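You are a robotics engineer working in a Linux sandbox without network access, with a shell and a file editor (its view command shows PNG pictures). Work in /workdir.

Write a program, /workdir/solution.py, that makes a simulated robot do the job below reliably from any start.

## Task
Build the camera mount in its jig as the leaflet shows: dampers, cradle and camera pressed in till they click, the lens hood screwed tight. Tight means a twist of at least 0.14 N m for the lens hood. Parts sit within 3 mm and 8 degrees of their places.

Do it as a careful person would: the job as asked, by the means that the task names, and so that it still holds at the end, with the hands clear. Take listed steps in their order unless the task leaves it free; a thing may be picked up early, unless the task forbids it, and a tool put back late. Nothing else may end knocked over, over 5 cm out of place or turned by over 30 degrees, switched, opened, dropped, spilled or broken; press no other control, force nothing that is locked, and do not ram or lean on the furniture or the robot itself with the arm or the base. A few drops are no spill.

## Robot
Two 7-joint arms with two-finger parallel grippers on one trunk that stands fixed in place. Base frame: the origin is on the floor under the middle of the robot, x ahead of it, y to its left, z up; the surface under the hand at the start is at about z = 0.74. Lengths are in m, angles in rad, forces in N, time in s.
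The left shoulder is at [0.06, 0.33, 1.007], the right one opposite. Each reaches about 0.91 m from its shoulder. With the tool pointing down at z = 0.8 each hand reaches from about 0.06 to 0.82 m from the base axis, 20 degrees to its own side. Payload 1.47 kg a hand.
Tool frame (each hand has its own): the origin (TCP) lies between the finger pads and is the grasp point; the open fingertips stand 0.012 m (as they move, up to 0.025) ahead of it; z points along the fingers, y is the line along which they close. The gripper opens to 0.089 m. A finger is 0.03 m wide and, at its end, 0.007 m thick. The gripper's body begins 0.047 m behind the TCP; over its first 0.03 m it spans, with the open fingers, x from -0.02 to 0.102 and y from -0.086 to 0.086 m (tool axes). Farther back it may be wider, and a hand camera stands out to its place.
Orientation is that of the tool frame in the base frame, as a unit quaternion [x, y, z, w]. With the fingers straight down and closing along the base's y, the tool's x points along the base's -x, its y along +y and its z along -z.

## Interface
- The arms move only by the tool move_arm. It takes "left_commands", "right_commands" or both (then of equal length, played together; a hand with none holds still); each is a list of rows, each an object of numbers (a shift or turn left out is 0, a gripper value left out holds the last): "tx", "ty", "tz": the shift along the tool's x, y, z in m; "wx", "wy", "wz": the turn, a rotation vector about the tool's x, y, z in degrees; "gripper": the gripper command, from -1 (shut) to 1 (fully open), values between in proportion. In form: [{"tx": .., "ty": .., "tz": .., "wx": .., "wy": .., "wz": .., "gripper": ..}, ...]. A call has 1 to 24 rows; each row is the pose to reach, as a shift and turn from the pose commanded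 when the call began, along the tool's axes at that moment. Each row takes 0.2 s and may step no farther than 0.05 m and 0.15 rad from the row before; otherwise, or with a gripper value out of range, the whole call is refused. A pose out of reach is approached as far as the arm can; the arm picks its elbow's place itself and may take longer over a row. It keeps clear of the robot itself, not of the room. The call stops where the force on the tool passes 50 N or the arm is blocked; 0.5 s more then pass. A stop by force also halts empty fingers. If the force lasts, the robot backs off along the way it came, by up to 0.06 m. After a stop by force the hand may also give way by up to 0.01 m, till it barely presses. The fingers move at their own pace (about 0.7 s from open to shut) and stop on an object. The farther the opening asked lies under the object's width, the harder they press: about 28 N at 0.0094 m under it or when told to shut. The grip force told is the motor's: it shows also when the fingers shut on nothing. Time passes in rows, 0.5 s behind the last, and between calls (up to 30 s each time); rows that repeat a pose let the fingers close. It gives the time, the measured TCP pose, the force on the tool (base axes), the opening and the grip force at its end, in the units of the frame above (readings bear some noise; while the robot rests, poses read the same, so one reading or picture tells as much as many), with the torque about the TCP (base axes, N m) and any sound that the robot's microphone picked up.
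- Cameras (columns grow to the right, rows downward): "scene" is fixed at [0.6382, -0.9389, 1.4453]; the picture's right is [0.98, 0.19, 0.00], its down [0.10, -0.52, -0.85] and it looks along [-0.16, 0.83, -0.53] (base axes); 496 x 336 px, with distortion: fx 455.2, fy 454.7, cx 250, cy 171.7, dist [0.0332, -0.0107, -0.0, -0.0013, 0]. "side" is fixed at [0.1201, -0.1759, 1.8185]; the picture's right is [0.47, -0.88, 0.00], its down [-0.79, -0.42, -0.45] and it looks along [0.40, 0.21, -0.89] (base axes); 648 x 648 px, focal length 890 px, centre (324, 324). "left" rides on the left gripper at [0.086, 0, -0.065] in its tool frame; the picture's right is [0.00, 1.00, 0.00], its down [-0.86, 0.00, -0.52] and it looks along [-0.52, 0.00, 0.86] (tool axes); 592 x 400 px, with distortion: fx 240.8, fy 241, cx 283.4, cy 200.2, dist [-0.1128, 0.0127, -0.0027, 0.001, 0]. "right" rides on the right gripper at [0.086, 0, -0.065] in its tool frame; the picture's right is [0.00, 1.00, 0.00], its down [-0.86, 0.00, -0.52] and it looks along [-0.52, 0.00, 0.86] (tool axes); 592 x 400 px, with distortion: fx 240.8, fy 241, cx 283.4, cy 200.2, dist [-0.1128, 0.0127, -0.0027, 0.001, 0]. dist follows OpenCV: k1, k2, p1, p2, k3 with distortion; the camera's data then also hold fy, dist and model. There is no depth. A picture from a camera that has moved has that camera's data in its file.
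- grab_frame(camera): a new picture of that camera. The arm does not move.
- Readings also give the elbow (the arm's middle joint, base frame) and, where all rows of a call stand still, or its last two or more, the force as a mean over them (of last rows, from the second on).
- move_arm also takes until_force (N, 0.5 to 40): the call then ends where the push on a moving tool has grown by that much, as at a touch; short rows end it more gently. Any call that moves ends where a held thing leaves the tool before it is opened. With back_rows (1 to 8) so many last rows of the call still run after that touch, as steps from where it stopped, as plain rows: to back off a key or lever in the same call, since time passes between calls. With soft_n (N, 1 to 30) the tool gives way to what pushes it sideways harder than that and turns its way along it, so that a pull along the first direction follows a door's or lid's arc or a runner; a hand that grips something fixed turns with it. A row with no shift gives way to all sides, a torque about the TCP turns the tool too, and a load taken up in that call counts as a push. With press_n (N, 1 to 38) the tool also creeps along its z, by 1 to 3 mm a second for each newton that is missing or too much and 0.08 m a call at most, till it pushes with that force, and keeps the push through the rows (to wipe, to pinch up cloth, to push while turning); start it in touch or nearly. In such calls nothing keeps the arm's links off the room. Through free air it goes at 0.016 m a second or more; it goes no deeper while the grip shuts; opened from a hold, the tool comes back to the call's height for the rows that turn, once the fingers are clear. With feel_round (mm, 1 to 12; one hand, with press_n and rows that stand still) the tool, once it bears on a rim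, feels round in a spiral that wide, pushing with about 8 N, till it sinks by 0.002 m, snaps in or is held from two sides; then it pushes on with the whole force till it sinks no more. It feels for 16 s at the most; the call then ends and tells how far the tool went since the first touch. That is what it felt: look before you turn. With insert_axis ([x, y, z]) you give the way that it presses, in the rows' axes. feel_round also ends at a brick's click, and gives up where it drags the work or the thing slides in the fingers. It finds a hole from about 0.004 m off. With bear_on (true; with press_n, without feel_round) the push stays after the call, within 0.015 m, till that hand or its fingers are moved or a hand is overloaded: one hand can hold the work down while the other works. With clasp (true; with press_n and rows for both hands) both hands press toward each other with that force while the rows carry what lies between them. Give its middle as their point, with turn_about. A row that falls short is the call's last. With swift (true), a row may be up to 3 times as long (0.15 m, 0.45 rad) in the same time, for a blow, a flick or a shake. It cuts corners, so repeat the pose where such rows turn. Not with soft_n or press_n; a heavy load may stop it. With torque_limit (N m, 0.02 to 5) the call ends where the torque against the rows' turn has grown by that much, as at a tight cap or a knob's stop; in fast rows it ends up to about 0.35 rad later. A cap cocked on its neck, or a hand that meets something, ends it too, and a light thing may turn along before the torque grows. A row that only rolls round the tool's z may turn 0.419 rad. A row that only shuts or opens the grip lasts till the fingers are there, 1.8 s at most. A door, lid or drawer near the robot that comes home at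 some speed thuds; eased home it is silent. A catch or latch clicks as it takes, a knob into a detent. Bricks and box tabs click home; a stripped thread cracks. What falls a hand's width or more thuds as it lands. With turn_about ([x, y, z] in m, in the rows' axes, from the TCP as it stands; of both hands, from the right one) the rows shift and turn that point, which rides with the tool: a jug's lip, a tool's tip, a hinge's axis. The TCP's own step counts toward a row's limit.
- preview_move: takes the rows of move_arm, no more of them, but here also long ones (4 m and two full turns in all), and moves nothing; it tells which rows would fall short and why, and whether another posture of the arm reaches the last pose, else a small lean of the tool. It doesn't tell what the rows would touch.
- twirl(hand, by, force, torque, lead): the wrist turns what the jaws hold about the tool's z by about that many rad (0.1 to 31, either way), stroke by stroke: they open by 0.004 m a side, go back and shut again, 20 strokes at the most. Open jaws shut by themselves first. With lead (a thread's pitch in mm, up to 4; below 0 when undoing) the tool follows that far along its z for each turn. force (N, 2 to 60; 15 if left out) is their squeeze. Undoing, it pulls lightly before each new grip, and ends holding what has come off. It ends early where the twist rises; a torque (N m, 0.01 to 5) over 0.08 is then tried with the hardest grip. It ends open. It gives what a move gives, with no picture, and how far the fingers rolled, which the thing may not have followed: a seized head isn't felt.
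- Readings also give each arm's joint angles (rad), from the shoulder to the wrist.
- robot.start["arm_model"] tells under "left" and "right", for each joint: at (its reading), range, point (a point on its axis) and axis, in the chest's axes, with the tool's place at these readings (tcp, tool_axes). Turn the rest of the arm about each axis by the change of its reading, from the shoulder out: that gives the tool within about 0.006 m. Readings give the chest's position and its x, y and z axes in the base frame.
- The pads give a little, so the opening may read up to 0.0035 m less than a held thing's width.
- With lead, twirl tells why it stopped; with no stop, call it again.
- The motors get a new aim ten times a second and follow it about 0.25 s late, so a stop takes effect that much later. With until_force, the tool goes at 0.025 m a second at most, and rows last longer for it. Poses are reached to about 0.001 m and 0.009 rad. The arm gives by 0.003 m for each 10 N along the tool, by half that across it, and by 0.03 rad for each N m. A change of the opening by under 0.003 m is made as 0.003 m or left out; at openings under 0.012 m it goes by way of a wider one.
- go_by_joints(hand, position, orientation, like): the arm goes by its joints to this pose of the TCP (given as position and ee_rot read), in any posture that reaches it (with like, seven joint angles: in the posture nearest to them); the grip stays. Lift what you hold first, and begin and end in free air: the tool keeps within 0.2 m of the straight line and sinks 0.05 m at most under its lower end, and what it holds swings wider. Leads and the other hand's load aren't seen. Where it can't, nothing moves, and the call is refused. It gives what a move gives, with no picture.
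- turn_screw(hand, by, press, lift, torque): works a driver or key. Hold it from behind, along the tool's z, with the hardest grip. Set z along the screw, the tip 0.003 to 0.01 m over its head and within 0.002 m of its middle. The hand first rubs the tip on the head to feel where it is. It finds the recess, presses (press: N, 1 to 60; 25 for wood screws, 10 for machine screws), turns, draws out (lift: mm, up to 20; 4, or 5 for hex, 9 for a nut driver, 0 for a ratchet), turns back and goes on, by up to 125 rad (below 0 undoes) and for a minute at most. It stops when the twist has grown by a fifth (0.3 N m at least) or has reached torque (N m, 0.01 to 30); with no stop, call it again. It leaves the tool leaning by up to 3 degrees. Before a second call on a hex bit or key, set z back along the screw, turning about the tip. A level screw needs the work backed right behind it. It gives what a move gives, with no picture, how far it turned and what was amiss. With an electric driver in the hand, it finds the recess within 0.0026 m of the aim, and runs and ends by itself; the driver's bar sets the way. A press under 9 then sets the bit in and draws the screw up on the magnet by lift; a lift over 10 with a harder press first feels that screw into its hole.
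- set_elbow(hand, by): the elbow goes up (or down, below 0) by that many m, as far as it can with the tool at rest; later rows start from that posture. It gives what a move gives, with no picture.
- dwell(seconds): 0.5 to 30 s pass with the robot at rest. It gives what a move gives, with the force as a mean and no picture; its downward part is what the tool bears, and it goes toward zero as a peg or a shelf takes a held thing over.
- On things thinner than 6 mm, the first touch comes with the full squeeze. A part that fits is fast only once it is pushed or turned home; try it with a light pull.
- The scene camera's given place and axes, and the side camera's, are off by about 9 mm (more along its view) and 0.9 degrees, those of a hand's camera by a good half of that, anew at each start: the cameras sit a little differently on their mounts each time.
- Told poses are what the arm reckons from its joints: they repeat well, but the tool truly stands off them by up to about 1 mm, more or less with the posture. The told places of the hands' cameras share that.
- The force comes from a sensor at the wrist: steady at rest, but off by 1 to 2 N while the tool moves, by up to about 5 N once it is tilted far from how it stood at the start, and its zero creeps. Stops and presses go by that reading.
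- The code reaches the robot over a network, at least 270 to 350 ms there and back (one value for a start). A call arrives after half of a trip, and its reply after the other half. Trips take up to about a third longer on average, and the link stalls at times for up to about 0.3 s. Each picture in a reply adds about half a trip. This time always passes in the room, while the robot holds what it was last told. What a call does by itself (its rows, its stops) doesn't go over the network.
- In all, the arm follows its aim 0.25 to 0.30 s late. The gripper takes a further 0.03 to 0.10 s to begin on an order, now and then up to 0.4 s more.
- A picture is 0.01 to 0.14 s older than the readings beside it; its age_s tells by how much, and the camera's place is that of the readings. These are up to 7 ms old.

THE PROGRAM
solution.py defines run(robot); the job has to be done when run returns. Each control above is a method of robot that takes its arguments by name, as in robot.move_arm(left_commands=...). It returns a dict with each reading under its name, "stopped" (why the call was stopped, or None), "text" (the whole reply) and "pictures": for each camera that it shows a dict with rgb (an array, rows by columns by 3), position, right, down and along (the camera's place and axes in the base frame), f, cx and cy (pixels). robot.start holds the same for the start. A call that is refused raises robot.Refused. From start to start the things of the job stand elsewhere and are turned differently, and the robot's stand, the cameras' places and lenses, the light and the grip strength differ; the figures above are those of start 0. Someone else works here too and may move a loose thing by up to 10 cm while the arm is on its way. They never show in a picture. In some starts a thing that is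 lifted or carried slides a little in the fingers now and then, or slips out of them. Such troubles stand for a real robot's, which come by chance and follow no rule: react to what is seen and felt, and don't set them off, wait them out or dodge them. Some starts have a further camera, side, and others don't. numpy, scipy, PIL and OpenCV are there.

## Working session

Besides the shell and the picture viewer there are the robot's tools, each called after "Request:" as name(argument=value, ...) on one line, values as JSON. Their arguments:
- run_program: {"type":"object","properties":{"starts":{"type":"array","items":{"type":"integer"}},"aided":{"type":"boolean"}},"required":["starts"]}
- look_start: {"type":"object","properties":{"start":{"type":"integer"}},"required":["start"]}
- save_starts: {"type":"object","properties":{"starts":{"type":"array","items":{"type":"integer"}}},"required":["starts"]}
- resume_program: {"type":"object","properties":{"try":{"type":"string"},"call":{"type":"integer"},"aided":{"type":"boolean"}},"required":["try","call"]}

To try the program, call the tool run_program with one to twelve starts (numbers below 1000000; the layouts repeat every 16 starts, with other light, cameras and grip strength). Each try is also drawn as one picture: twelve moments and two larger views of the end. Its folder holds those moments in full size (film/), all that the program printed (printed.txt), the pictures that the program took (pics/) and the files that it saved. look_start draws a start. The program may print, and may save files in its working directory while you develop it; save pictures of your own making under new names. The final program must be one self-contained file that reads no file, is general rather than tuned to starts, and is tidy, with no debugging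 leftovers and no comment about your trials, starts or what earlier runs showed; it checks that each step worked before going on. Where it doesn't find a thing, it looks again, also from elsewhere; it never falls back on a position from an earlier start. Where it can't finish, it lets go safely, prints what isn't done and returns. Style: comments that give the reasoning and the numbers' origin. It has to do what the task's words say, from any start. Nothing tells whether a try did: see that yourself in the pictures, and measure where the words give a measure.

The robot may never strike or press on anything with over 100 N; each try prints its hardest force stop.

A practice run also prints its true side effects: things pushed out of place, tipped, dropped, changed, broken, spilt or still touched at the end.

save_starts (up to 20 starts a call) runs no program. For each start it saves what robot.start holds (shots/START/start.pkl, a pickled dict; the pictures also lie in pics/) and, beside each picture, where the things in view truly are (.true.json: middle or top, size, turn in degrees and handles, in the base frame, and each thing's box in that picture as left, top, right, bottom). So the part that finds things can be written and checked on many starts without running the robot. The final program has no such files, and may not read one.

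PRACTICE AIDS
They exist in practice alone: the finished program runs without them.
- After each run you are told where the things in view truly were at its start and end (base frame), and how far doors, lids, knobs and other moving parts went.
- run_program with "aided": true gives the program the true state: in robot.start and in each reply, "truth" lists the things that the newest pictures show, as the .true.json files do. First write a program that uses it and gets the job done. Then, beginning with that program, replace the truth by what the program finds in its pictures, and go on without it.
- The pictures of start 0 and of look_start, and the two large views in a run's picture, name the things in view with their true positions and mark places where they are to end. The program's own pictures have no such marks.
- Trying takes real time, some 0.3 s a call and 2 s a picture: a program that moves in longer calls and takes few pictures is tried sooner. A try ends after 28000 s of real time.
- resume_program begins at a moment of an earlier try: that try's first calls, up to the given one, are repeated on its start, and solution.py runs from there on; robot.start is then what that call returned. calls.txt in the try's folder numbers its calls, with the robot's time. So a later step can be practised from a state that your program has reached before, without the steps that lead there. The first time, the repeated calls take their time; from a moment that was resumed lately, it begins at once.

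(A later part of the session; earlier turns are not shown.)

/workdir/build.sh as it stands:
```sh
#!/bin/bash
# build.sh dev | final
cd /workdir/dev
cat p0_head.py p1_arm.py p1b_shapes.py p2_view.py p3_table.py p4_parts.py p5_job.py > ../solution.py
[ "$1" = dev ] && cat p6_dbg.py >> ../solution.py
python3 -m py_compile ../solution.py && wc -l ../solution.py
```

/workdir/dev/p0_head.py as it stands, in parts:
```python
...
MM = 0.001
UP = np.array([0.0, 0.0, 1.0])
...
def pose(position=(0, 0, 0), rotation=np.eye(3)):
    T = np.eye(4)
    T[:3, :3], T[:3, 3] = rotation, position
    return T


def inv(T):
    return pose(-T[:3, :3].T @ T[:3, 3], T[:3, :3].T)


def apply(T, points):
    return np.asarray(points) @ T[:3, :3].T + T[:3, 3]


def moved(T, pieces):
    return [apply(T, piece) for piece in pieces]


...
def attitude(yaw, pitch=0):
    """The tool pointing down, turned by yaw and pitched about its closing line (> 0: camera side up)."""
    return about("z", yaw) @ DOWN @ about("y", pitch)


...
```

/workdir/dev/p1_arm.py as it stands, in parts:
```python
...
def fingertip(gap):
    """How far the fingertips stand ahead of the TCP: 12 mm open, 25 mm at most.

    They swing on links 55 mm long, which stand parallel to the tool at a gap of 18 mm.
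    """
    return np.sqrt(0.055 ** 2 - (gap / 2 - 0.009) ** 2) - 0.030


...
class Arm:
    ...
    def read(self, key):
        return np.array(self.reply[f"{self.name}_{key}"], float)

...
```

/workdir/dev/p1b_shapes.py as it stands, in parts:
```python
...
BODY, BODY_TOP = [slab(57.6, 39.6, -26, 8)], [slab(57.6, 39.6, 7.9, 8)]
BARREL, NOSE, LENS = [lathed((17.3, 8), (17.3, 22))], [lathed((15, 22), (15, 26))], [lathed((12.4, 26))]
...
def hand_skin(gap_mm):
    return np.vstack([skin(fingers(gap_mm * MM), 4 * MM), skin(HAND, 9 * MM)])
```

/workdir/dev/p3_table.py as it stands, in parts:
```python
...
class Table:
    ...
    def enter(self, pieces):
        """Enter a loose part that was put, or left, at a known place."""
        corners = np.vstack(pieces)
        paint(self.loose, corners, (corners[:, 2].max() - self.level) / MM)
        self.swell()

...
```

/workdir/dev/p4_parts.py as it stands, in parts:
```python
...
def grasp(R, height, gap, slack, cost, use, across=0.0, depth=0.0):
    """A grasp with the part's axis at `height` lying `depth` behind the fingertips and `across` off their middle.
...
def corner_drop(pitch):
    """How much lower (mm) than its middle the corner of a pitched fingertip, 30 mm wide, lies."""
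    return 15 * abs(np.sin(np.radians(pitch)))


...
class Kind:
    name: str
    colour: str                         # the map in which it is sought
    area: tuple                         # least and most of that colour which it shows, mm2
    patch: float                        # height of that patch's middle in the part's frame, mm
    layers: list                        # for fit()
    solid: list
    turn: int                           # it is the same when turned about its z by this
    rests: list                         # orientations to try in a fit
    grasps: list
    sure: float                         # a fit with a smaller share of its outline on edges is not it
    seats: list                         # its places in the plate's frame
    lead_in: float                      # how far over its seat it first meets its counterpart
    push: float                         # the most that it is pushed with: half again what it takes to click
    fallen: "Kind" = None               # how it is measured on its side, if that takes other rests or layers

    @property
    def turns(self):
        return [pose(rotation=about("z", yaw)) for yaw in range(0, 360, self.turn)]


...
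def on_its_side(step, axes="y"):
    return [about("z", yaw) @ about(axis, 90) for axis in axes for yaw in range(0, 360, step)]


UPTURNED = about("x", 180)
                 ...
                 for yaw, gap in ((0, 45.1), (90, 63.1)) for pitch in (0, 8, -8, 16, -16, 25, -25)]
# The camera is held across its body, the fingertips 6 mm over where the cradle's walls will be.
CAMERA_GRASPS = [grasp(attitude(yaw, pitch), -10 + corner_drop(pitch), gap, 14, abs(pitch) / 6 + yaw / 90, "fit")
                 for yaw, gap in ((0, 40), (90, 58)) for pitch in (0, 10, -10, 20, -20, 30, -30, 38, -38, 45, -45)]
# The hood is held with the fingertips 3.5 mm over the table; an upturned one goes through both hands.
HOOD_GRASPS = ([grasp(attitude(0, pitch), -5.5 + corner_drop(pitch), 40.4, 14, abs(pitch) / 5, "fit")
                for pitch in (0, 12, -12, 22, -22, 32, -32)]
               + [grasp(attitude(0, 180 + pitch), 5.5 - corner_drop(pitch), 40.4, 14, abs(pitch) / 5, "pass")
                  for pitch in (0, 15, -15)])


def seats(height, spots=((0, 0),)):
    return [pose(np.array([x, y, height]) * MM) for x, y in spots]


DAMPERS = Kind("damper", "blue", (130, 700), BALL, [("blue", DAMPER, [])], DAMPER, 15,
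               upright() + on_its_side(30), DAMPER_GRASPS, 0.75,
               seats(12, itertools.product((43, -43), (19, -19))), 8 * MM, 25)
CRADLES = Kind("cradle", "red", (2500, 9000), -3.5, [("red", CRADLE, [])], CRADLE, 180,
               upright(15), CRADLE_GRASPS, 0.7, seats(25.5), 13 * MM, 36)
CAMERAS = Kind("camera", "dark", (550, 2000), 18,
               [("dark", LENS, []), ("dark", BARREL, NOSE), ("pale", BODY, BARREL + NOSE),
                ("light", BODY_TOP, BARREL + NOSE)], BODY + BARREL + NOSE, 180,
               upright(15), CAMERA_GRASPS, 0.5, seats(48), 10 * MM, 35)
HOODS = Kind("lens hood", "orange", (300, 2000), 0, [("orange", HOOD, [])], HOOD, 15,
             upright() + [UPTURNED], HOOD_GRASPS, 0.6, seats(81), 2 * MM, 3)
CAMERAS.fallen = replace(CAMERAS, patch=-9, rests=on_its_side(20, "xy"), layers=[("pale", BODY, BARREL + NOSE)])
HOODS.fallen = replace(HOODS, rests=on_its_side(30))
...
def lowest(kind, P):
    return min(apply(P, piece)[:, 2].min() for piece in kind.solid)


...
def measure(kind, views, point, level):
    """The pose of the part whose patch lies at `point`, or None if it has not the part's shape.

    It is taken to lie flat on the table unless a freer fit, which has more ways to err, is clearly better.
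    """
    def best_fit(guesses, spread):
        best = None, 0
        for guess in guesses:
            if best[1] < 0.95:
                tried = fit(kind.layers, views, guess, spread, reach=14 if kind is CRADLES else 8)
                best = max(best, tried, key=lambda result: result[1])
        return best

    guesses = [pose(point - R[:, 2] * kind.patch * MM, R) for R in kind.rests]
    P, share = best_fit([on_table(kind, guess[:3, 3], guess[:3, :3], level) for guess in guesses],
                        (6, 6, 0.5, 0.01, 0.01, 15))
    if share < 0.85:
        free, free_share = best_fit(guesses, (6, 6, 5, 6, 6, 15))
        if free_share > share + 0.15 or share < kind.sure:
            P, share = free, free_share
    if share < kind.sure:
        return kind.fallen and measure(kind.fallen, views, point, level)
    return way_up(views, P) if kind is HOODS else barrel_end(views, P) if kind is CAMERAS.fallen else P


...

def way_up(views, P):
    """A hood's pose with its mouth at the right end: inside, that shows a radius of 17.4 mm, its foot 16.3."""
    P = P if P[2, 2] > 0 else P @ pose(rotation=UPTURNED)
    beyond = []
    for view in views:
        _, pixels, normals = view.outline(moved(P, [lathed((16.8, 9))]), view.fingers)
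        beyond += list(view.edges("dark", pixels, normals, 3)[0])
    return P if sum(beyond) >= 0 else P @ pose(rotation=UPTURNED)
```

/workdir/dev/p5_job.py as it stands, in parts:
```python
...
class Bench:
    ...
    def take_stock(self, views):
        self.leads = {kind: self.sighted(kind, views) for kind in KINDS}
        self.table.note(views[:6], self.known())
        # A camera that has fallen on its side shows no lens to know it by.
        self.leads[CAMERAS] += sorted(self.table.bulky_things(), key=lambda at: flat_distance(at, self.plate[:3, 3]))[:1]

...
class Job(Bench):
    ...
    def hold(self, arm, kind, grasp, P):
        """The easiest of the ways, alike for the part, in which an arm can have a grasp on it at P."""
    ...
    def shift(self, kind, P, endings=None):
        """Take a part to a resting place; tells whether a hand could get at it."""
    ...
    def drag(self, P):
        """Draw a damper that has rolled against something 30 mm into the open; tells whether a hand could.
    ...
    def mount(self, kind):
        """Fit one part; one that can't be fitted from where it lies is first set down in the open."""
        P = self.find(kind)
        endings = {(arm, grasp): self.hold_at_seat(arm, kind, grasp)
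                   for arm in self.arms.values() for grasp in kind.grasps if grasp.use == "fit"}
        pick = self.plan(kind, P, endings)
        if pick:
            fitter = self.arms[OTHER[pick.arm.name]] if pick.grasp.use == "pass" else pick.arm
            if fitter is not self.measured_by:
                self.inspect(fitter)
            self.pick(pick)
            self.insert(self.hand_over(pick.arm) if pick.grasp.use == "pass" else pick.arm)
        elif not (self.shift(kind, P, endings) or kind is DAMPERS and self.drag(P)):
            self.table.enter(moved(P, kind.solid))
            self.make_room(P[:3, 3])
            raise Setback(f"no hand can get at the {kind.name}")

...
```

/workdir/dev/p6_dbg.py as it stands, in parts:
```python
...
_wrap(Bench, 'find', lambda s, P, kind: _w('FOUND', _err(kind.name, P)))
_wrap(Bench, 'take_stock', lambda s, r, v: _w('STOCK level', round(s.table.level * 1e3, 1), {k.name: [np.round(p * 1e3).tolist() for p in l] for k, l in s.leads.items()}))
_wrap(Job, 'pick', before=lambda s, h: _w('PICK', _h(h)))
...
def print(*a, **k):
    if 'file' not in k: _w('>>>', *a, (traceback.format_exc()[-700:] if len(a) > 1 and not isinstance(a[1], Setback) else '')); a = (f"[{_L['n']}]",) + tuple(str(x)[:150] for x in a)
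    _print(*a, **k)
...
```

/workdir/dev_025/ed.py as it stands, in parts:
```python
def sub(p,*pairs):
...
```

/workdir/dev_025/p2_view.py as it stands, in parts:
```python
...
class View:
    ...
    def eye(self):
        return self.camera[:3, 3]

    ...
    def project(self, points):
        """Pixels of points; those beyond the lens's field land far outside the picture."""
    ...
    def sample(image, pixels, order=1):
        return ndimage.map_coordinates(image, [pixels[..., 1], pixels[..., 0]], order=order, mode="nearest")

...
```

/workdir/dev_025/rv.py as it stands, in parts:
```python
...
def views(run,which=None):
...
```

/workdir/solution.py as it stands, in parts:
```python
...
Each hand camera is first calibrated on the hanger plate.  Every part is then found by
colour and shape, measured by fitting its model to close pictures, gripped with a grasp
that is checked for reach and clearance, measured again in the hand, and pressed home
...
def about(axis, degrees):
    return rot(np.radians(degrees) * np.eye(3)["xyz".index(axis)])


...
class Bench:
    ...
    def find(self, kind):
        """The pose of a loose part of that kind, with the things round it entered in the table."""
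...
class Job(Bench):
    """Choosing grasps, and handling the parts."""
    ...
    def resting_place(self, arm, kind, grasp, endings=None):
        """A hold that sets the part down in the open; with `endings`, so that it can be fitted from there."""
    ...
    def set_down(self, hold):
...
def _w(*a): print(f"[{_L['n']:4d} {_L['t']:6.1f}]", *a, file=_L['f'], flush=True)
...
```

```bash
cd /workdir/dev; grep -n "CAMERA_GRASPS = " -A2 ../dev_025/p4_parts.py; grep -n "leads\[" p5_job.py p6_dbg.py plansim.py; cat ed.py; cat plansim.py; cat t10.py
```

```text
72:CAMERA_GRASPS = [grasp(attitude(yaw, pitch), -10 + corner_drop(pitch), gap, 14, abs(pitch) / 6 + yaw / 90, "fit")
73-                 for yaw, gap in ((0, 40), (90, 58)) for pitch in (0, 10, -10, 20, -20, 30, -30, 38, -38, 45, -45)]
74-# The hood is held with the fingertips 3.5 mm over its foot.
p5_job.py:184:        self.leads[CAMERAS] += sorted(self.table.bulky_things(), key=lambda at: flat_distance(at, self.plate[:3, 3]))[:1]
p5_job.py:233:        leads, followed = self.leads[kind], 0
p5_job.py:248:                leads[:0] = [point for point in points if flat_distance(point, lead) >= 0.03
p5_job.py:310:            self.leads[kind].insert(0, apply(self.plate, seat[:3, 3]))
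p5_job.py:408:        self.leads[hold.kind] = [lead for lead in self.leads[hold.kind] if flat_distance(lead, hold.place[:3, 3]) > 0.012]
p5_job.py:456:        self.leads[hold.kind].insert(0, hold.place[:3, 3])
p5_job.py:493:            self.leads[DAMPERS].insert(0, self.leads[DAMPERS].pop() + way)
p5_job.py:499:                                 for i, lead in enumerate(self.leads[kind]) if flat_distance(lead, spot) > 0.015),
p5_job.py:502:            self.leads[kind].insert(0, self.leads[kind].pop(i))
plansim.py:33:        leads=s.leads[kind]
def sub(p,*pairs):
    p='/workdir/dev/'+p+'.py'; s=open(p).read()
    for a,b in pairs:
        if isinstance(a,tuple):
            i=s.index(a[0]); j=s.index(a[1],i) if a[1] else len(s); s=s[:i]+b+s[j:]
        else:
            assert a in s,(p,a); s=s.replace(a,b)
    open(p,'w').write(s)
# kinematic-only test of the planner on synthetic layouts
from off import *
import sys,time,types
ALL=('p0_head','p1_arm','p1b_shapes','p2_view','p3_table','p4_parts','p5_job')
ns=load(*ALL); globals().update(ns)
np.set_printoptions(suppress=True,precision=0,linewidth=200)
def _set(self,T):
    q=self.posture(T)
    if q is None:
        W['notes'].append('unreach'); q=self.joints
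    self.reply=dict(self.reply); n=self.name; self.parked=False
    self.reply[n+'_position']=T[:3,3]; self.reply[n+'_ee_rot']=Rotation.from_matrix(T[:3,:3]).as_quat(); self.reply[n+'_joint angles']=q
def _grip(self,gap):
    self.reply=dict(self.reply); self.reply[self.name+'_finger_gap']=gap
Arm.line=lambda s,g,step=0:_set(s,g); Arm.by_joints=_set; Arm.settle=_set; Arm.grip=_grip; Arm.call=lambda s,*a,**k:None
Arm.feel=lambda s,by,step=0:_set(s,shifted(s.tool,by)); Arm.look=lambda s:types.SimpleNamespace(fingers=[])
ns['fit']=lambda layers,views,T,*a,**k:(T,1.0)
W={}
def foot(pieces): return np.vstack(pieces)
def remap(job,without=None):
    h=np.zeros_like(job.table.loose)
    items=[(pcs,14) for pcs in W['fix']]+[(moved(P,k.solid),{DAMPERS:41 if P[2,2]>.5 else 27,CRADLES:27,CAMERAS:53,HOODS:19}[k]) for k,P in W['parts'] if P is not without]
    for pcs,z in sorted(items,key=lambda i:i[1]): paint(h,foot(pcs),z)
    job.table.loose=cv2.dilate(h,disc(1)); job.table.swell()
class Sim(Job):
    def get_bearings(s):
        for a in s.arms.values(): s.park(a)
        s.survey(); s.leaflet,s.plate=W['leaflet'],W['plate']; s.update_table(18)
        for a in reversed(s.arms.values()): W['ncal'].append(len(s.calibrate(a,s.plate)[1]))
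        s.update_table(); s.take_stock([]); s.jig,s.measured_by=s.plate,a
    def take_stock(s,v): s.leads={k:[P[:3,3] for kk,P in W['parts'] if kk is k] for k in KINDS}; remap(s)
    def find(s,kind):
        leads=s.leads[kind]
        while leads:
            lead=leads.pop(0)
            if s.peek(lead):
                P=min((P for k,P in W['parts'] if k is kind),key=lambda P:flat_distance(P[:3,3],lead)); remap(s,P); W['cur']=P; leads.append(P[:3,3]); return P
            W['notes'].append('nopeek '+kind.name)
        s.leads=None; raise Setback('none '+kind.name)
    def sight(s,arm,kind,P,spread): return P
    def seize(s,arm,kind,g):
        arm.grip(g.gap); arm.load=Hold(arm,kind,g,inv(g.tool)); W['parts']=[p for p in W['parts'] if p[1] is not W['cur']]
    def set_down(s,hold):
        Job.set_down(s,hold); W['parts'].append((hold.kind,hold.place)); W['notes'].append('shift '+hold.kind.name); remap(s)
    def see_load(s,arm): return None
    def drift(s,v): return np.zeros(3)
    def press(s,arm,*a): arm.clicked=True; return 0
    def remeasure(s,v): return True
    def in_seat(s,*a): return True
    def screw(s):
        hold=cheapest(s.hold(a,HOODS,HOODS.grasps[0],s.plate@HOODS.seats[0]) for a in s.arms.values())
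        if hold is None: raise Setback('no screw')
        s.close_in(hold); a=hold.arm
        for t in (75,-75):
            T=pose(a.tool[:3,3],attitude(180+a.bearing(s.plate)+t)); a.line(T)
            if s.table.room(apply(shifted(T,UP*.05),skin(HAND,9*MM)))<9: W['notes'].append('twirl room')
        s.tight=True
def layout(seed):
    r=np.random.default_rng(seed); c=np.array([r.choice([.53,.58,.63,.68],p=[.1,.4,.35,.15]),r.choice([-.11,-.06,-.01,.04,.09])])
    plate=pose(np.r_[c,.7655],about('z',90)); yaw=r.uniform(-10,10); R=about('z',yaw)
    leaflet=pose(np.r_[c+[r.uniform(.29,.312),r.uniform(0,.1)],.74]-R@[.0945,0,0],R)
    fix=[moved(pose(np.r_[c+d,.74],about('z',90)),[slab(a,b,0,14)]) for d,a,b in(((-.015,.205),82,82),((-.03,-.19),70,68))]
    occ=np.zeros(GRID.shape[:2],np.float32)
    for pcs in fix+[moved(plate,JIG),moved(leaflet,LEAFLET)]: paint(occ,foot(pcs),1)
    parts=[]
    for k,lo,hi in [(CRADLES,(-.19,-.36),(.11,.07)),(CAMERAS,(.05,-.33),(.215,.09)),(HOODS,(-.175,-.16),(.145,.34))]+[(DAMPERS,(-.22,-.15),(.17,.37))]*4:
        dist=ndimage.distance_transform_edt(occ==0)*CELL
        while 1:
            R=about('z',r.uniform(0,360))@(about('y',90) if k is DAMPERS and r.random()<.07 else np.eye(3))
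            P=on_table(k,c+r.uniform(lo,hi),R,.74); m=paint(np.zeros_like(occ),foot(moved(P,k.solid)),1)>0
            if dist[m].min()>GAP and abs(P[1,3])<.42: break
        occ[m]=1; parts.append((k,P))
    W.update(plate=plate,leaflet=leaflet,fix=fix,parts=parts,notes=[],ncal=[],cur=None)
GAP=float(sys.argv[3])*MM if len(sys.argv)>3 else .014
def one(seed,verbose=False):
    layout(seed); r=FakeRobot(seed%16); r.Refused=KeyError; msgs=[]; jobs=[]
    ns['print']=lambda *a:msgs.append(' '.join(map(str,a)).replace('Setback: ','')); ns['Job']=lambda r:jobs.append(Sim(r)) or jobs[-1]
    t=time.time(); run(r); ok=msgs[-1].startswith('The camera')
    if not ok or len(msgs)>1 or set(W['notes'])-{'shift damper'} or min(W['ncal'])<4:
        from collections import Counter
        print(seed,'OK ' if ok else 'BAD',W['plate'][:2,3]*1e3,W['ncal'],dict(Counter(msgs[:-1]+W['notes'])),[] if ok else [(k.name,P[:3,3]*1e3) for k,P in W['parts']][:2],f'{time.time()-t:.0f}s',flush=True)
    return jobs[0]
if __name__=='__main__':
    for seed in range(int(sys.argv[1]),int(sys.argv[2])): one(seed)
# re-measure all FOUND events offline
from rv import *
import re,time
TN={"damper": "rubber damper", "cradle": "camera cradle", "camera": "mapping camera", "lens hood": "lens hood"}
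res={}
for run in sys.argv[1:]:
    txt=open(f'/workdir/runs/{run}/trace.txt').read().split('\n'); last=None; ev=[]
    for l in txt:
        m=re.search(r' view (\d+) ',l)
        if m: last=int(m.group(1))
        m=re.search(r'FOUND (.*?) at \[(.*?)\] tilt (\S+)',l)
        if m: ev.append((m.group(1),np.array(m.group(2).split(),float)*1e-3,last,float(m.group(3))))
    ev=ev[:9]
    d,V=views(run,[i for e in ev for i in (e[2]-1,e[2])])
    for name,p,i,tilt in ev:
        k=KN[name]; vs=[V[i-1],V[i]]
        pts=sorted(sightings(k,vs,d['level'],moved(d['leaflet'],LEAFLET)),key=lambda q:np.linalg.norm(q[:2]-p[:2]))
        pt=pts[0] if pts and np.linalg.norm(pts[0][:2]-p[:2])<.03 else p+UP*k.patch*MM
        t0=time.time(); P=measure(k,vs,pt,d['level']); dt=time.time()-t0
        T=[t for t in V[i].truth if t['name']==TN[name]]
        if P is None or not T: print(run,name,i,'NONE',P is None); continue
        t=min(T,key=lambda t:np.linalg.norm(np.array(t['centre'])-P[:3,3])); e=(P[:3,3]-t['centre'])*1e3; et=angle(P[:3,2],UP)-t['tilt']
        res.setdefault(name,[]).append(np.r_[e,et,dt])
        if np.abs(e).max()>2.2 or abs(et)>3 or t['tilt'] not in(0,90): print(run,name,i,e,round(et,1),t['tilt'],'old tilt',tilt)
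for n,r in res.items(): r=np.array(r); print(n,len(r),r.mean(0),r.std(0))
```

```bash
cd /workdir/dev; python3 - <<'E'
from ed import sub
import re
s=open('p5_job.py').read()
s=s.replace("self.leads[CAMERAS]","self.leads[CAMERAS.name]").replace("self.leads[DAMPERS]","self.leads[DAMPERS.name]").replace("self.leads[kind]","self.leads[kind.name]").replace("self.leads[hold.kind]","self.leads[hold.kind.name]")
s=s.replace("self.leads = {kind: self.sighted","self.leads = {kind.name: self.sighted")
open('p5_job.py','w').write(s)
sub('p6_dbg',("{k.name: [np.round","{k: [np.round"))
sub('plansim',("s.leads={k:","s.leads={k.name:"),("s.leads[kind]","s.leads[kind.name]"))
sub('p4_parts',
 (("# The camera is held across its body","def seats"),
'''# The camera is held across its body, the fingertips 6 mm over where the cradle's walls will be.
# At 55 degrees it can be taken up from its side with the hand camera clear of the table.
CAMERA_GRASPS = [grasp(attitude(yaw, pitch), -10 + corner_drop(pitch), gap, 14, abs(pitch) / 6 + yaw / 90,
                       "shift" if pitch > 45 else "fit")
                 for yaw, gap in ((0, 40), (90, 58)) for pitch in (0, 10, -10, 20, -20, 30, -30, 38, -38, 45, -45, 55)]
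# The hood is held with the fingertips 3.5 mm over the table.  An upturned one goes through both
# hands; one on its side is stood up with the pads' lower corners.
HOOD_GRASPS = ([grasp(attitude(0, pitch), -5.5 + corner_drop(pitch), 40.4, 14, abs(pitch) / 5, "fit")
                for pitch in (0, 12, -12, 22, -22, 32, -32)]
               + [grasp(attitude(0, 180 + pitch), 5.5 - corner_drop(pitch), 40.4, 14, abs(pitch) / 5, "pass")
                  for pitch in (0, 15, -15)]
               + [grasp(attitude(0, 55), 4, 40.4, 14, 12, "shift", -6, 6)])


def from_the_side(height, *ways):
    """Grasps from straight above on a part that lies on its side, for (yaw, gap) pairs."""
    return [grasp(attitude(yaw, pitch), height, gap, 14, 0, "shift", 0, 10) for yaw, gap in ways for pitch in (90, -90)]


'''),
 (("CAMERAS.fallen = ","KINDS ="),
'''CAMERAS.fallen = replace(CAMERAS, patch=-9, rests=on_its_side(20, "xy"), layers=[("pale", BODY, BARREL + NOSE)],
                         grasps=from_the_side(-9, (0, 40), (90, 58)))
HOODS.fallen = replace(HOODS, rests=on_its_side(30), grasps=from_the_side(0, (0, 39.6)))
'''),
 ("# how it is measured on its side, if that takes other rests or layers","# the same part on its side, where it is measured and gripped otherwise"),
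 (("    if share < kind.sure:\n        return kind.fallen","def way_up"),
'''    if share < kind.sure or kind is CAMERAS and not black(views, apply(P, LENS[0] * [0.6, 0.6, 1])):
        return kind.fallen and measure(kind.fallen, views, point, level)
    return way_up(views, P) if kind is HOODS else barrel_end(views, P) if kind is CAMERAS.fallen else P


def black(views, points):
    return all(np.median(view.sample(view.maps["dark"], view.project(points))) > 0.75 for view in views)


def barrel_end(views, P):
    """A fallen camera's pose with its black barrel at the right end of the body; None if neither end has one."""
    return next((guess for guess in (P, P @ pose((0, 0, -18 * MM), UPTURNED))
                 if black(views, apply(guess, [UP * 17 * MM]) + UP * 17 * MM)), None)


'''))
sub('p5_job',
 (("        elif not (self.shift(kind, P, endings) or kind is DAMPERS","            self.table.enter(moved(P, kind.solid))"),
'''        elif not (self.shift(kind, P, endings) or kind.fallen and self.shift(kind.fallen, P)
                  or kind is DAMPERS and self.drag(P)):
'''),
 ('"""Fit one part; one that can\'t be fitted from where it lies is first set down in the open."""',
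  '"""Fit one part; one that can\'t be fitted as it lies is first stood up in the open, or at least moved there."""'))
E
cat > t17.py <<'E'
from rv import *
import re,glob
g=HOOD_GRASPS[-1]
for k in (HOODS,CAMERAS):
  for g in k.grasps[-2:]:
    pts=apply(g.tool,hand_skin(round(g.opening/MM))); print(k.name,'upright lowest',(pts[:,2].min()-lowest(k,np.eye(4)))*1e3, apply(inv(g.tool),[0,0,0])*1e3, fingertip(g.gap)*1e3)
vals=[]
for run in sorted(glob.glob('/workdir/runs/02[1356]_*')):
    run=run.split('/')[-1]
    txt=open(f'/workdir/runs/{run}/trace.txt').read().split('\n'); last=None; ev=[]
    for l in txt:
        m=re.search(r' view (\d+) ',l)
        if m: last=int(m.group(1))
        m=re.search(r'FOUND camera at \[(.*?)\] tilt (\S+)',l)
        if m: ev.append((np.array(m.group(1).split(),float)*1e-3,last))
    d,V=views(run,[i for e in ev for i in (e[1]-1,e[1])])
    for p,i in ev[:2]:
        vals.append([np.median(V[k].sample(V[k].maps['dark'],V[k].project(apply(pose(p),LENS[0]*[.6,.6,1])))) for k in (i-1,i)])
print(np.sort(np.array(vals).min(1)))
E
export OMP_NUM_THREADS=1; time python3 t17.py
```

```text
lens hood upright lowest -279.6047579357258 [-0.42  0.   22.28] 23.847562618933832
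lens hood upright lowest 3.262441432035586 [-9.28  0.   20.14] 23.847562618933832
camera upright lowest -0.09745994233091582 [ 0.43 -0.   21.66] 21.234753829797988
camera upright lowest 17.903218174072332 [-1.87  0.   22.55] 21.234753829797988
[0.85 0.86 0.86 0.86 0.86 0.86 0.86 0.87 0.87 0.87 0.87 0.87 0.87 0.87 0.88 0.88 0.88 0.88 0.88 0.88 0.88 0.88 0.88 0.88 0.89 0.89 0.89 0.89 0.89 0.89 0.89 0.89 0.89 0.89 0.9  0.9  0.9  0.9  0.9
 0.9  0.9  0.91 0.91 0.91 0.93 0.93 0.93 0.93 0.94 0.95 0.95 0.96 0.99 1.   1.01]
real	0m8.867s
user	0m6.220s
sys	0m1.512s
```

```bash
cd /workdir/dev; cat > probe7.py <<'E'


# DEV ONLY: lay the camera and the hood on their sides, at a random yaw, before they are fitted
_done = set()
_mount = Job.mount
def _lay(self, kind):
    if kind.fallen and kind.name not in _done:
        _done.add(kind.name)
        rng = np.random.default_rng(int(self.arms['left'].robot.start['pictures']['left']['rgb'].sum()))
        P = self.find(kind)
        steep = [g for g in kind.grasps if g.use == 'shift']
        for pick in sorted(filter(None, [self.hold(a, kind, g, P) for a in self.arms.values() for g in steep]), key=lambda h: h.cost):
            place = self.resting_place(pick.arm, kind.fallen, pick.grasp)
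            if place:
                self.pick(pick); self.set_down(place); _w('LAID', kind.name)
                P = self.find(kind)
                for _ in range(10):
                    R = about('z', rng.uniform(0, 360)) @ P[:3, :3]
                    if self.shift(replace(kind.fallen, rests=[R]), P):
                        _w('TURNED', R[:, 2]); break
                self.leads = None
                return
    _mount(self, kind)
Job.mount = _lay
E
cd ..; ./build.sh dev; cat dev/probe7.py >> solution.py
```

```text
1750 ../solution.py
```

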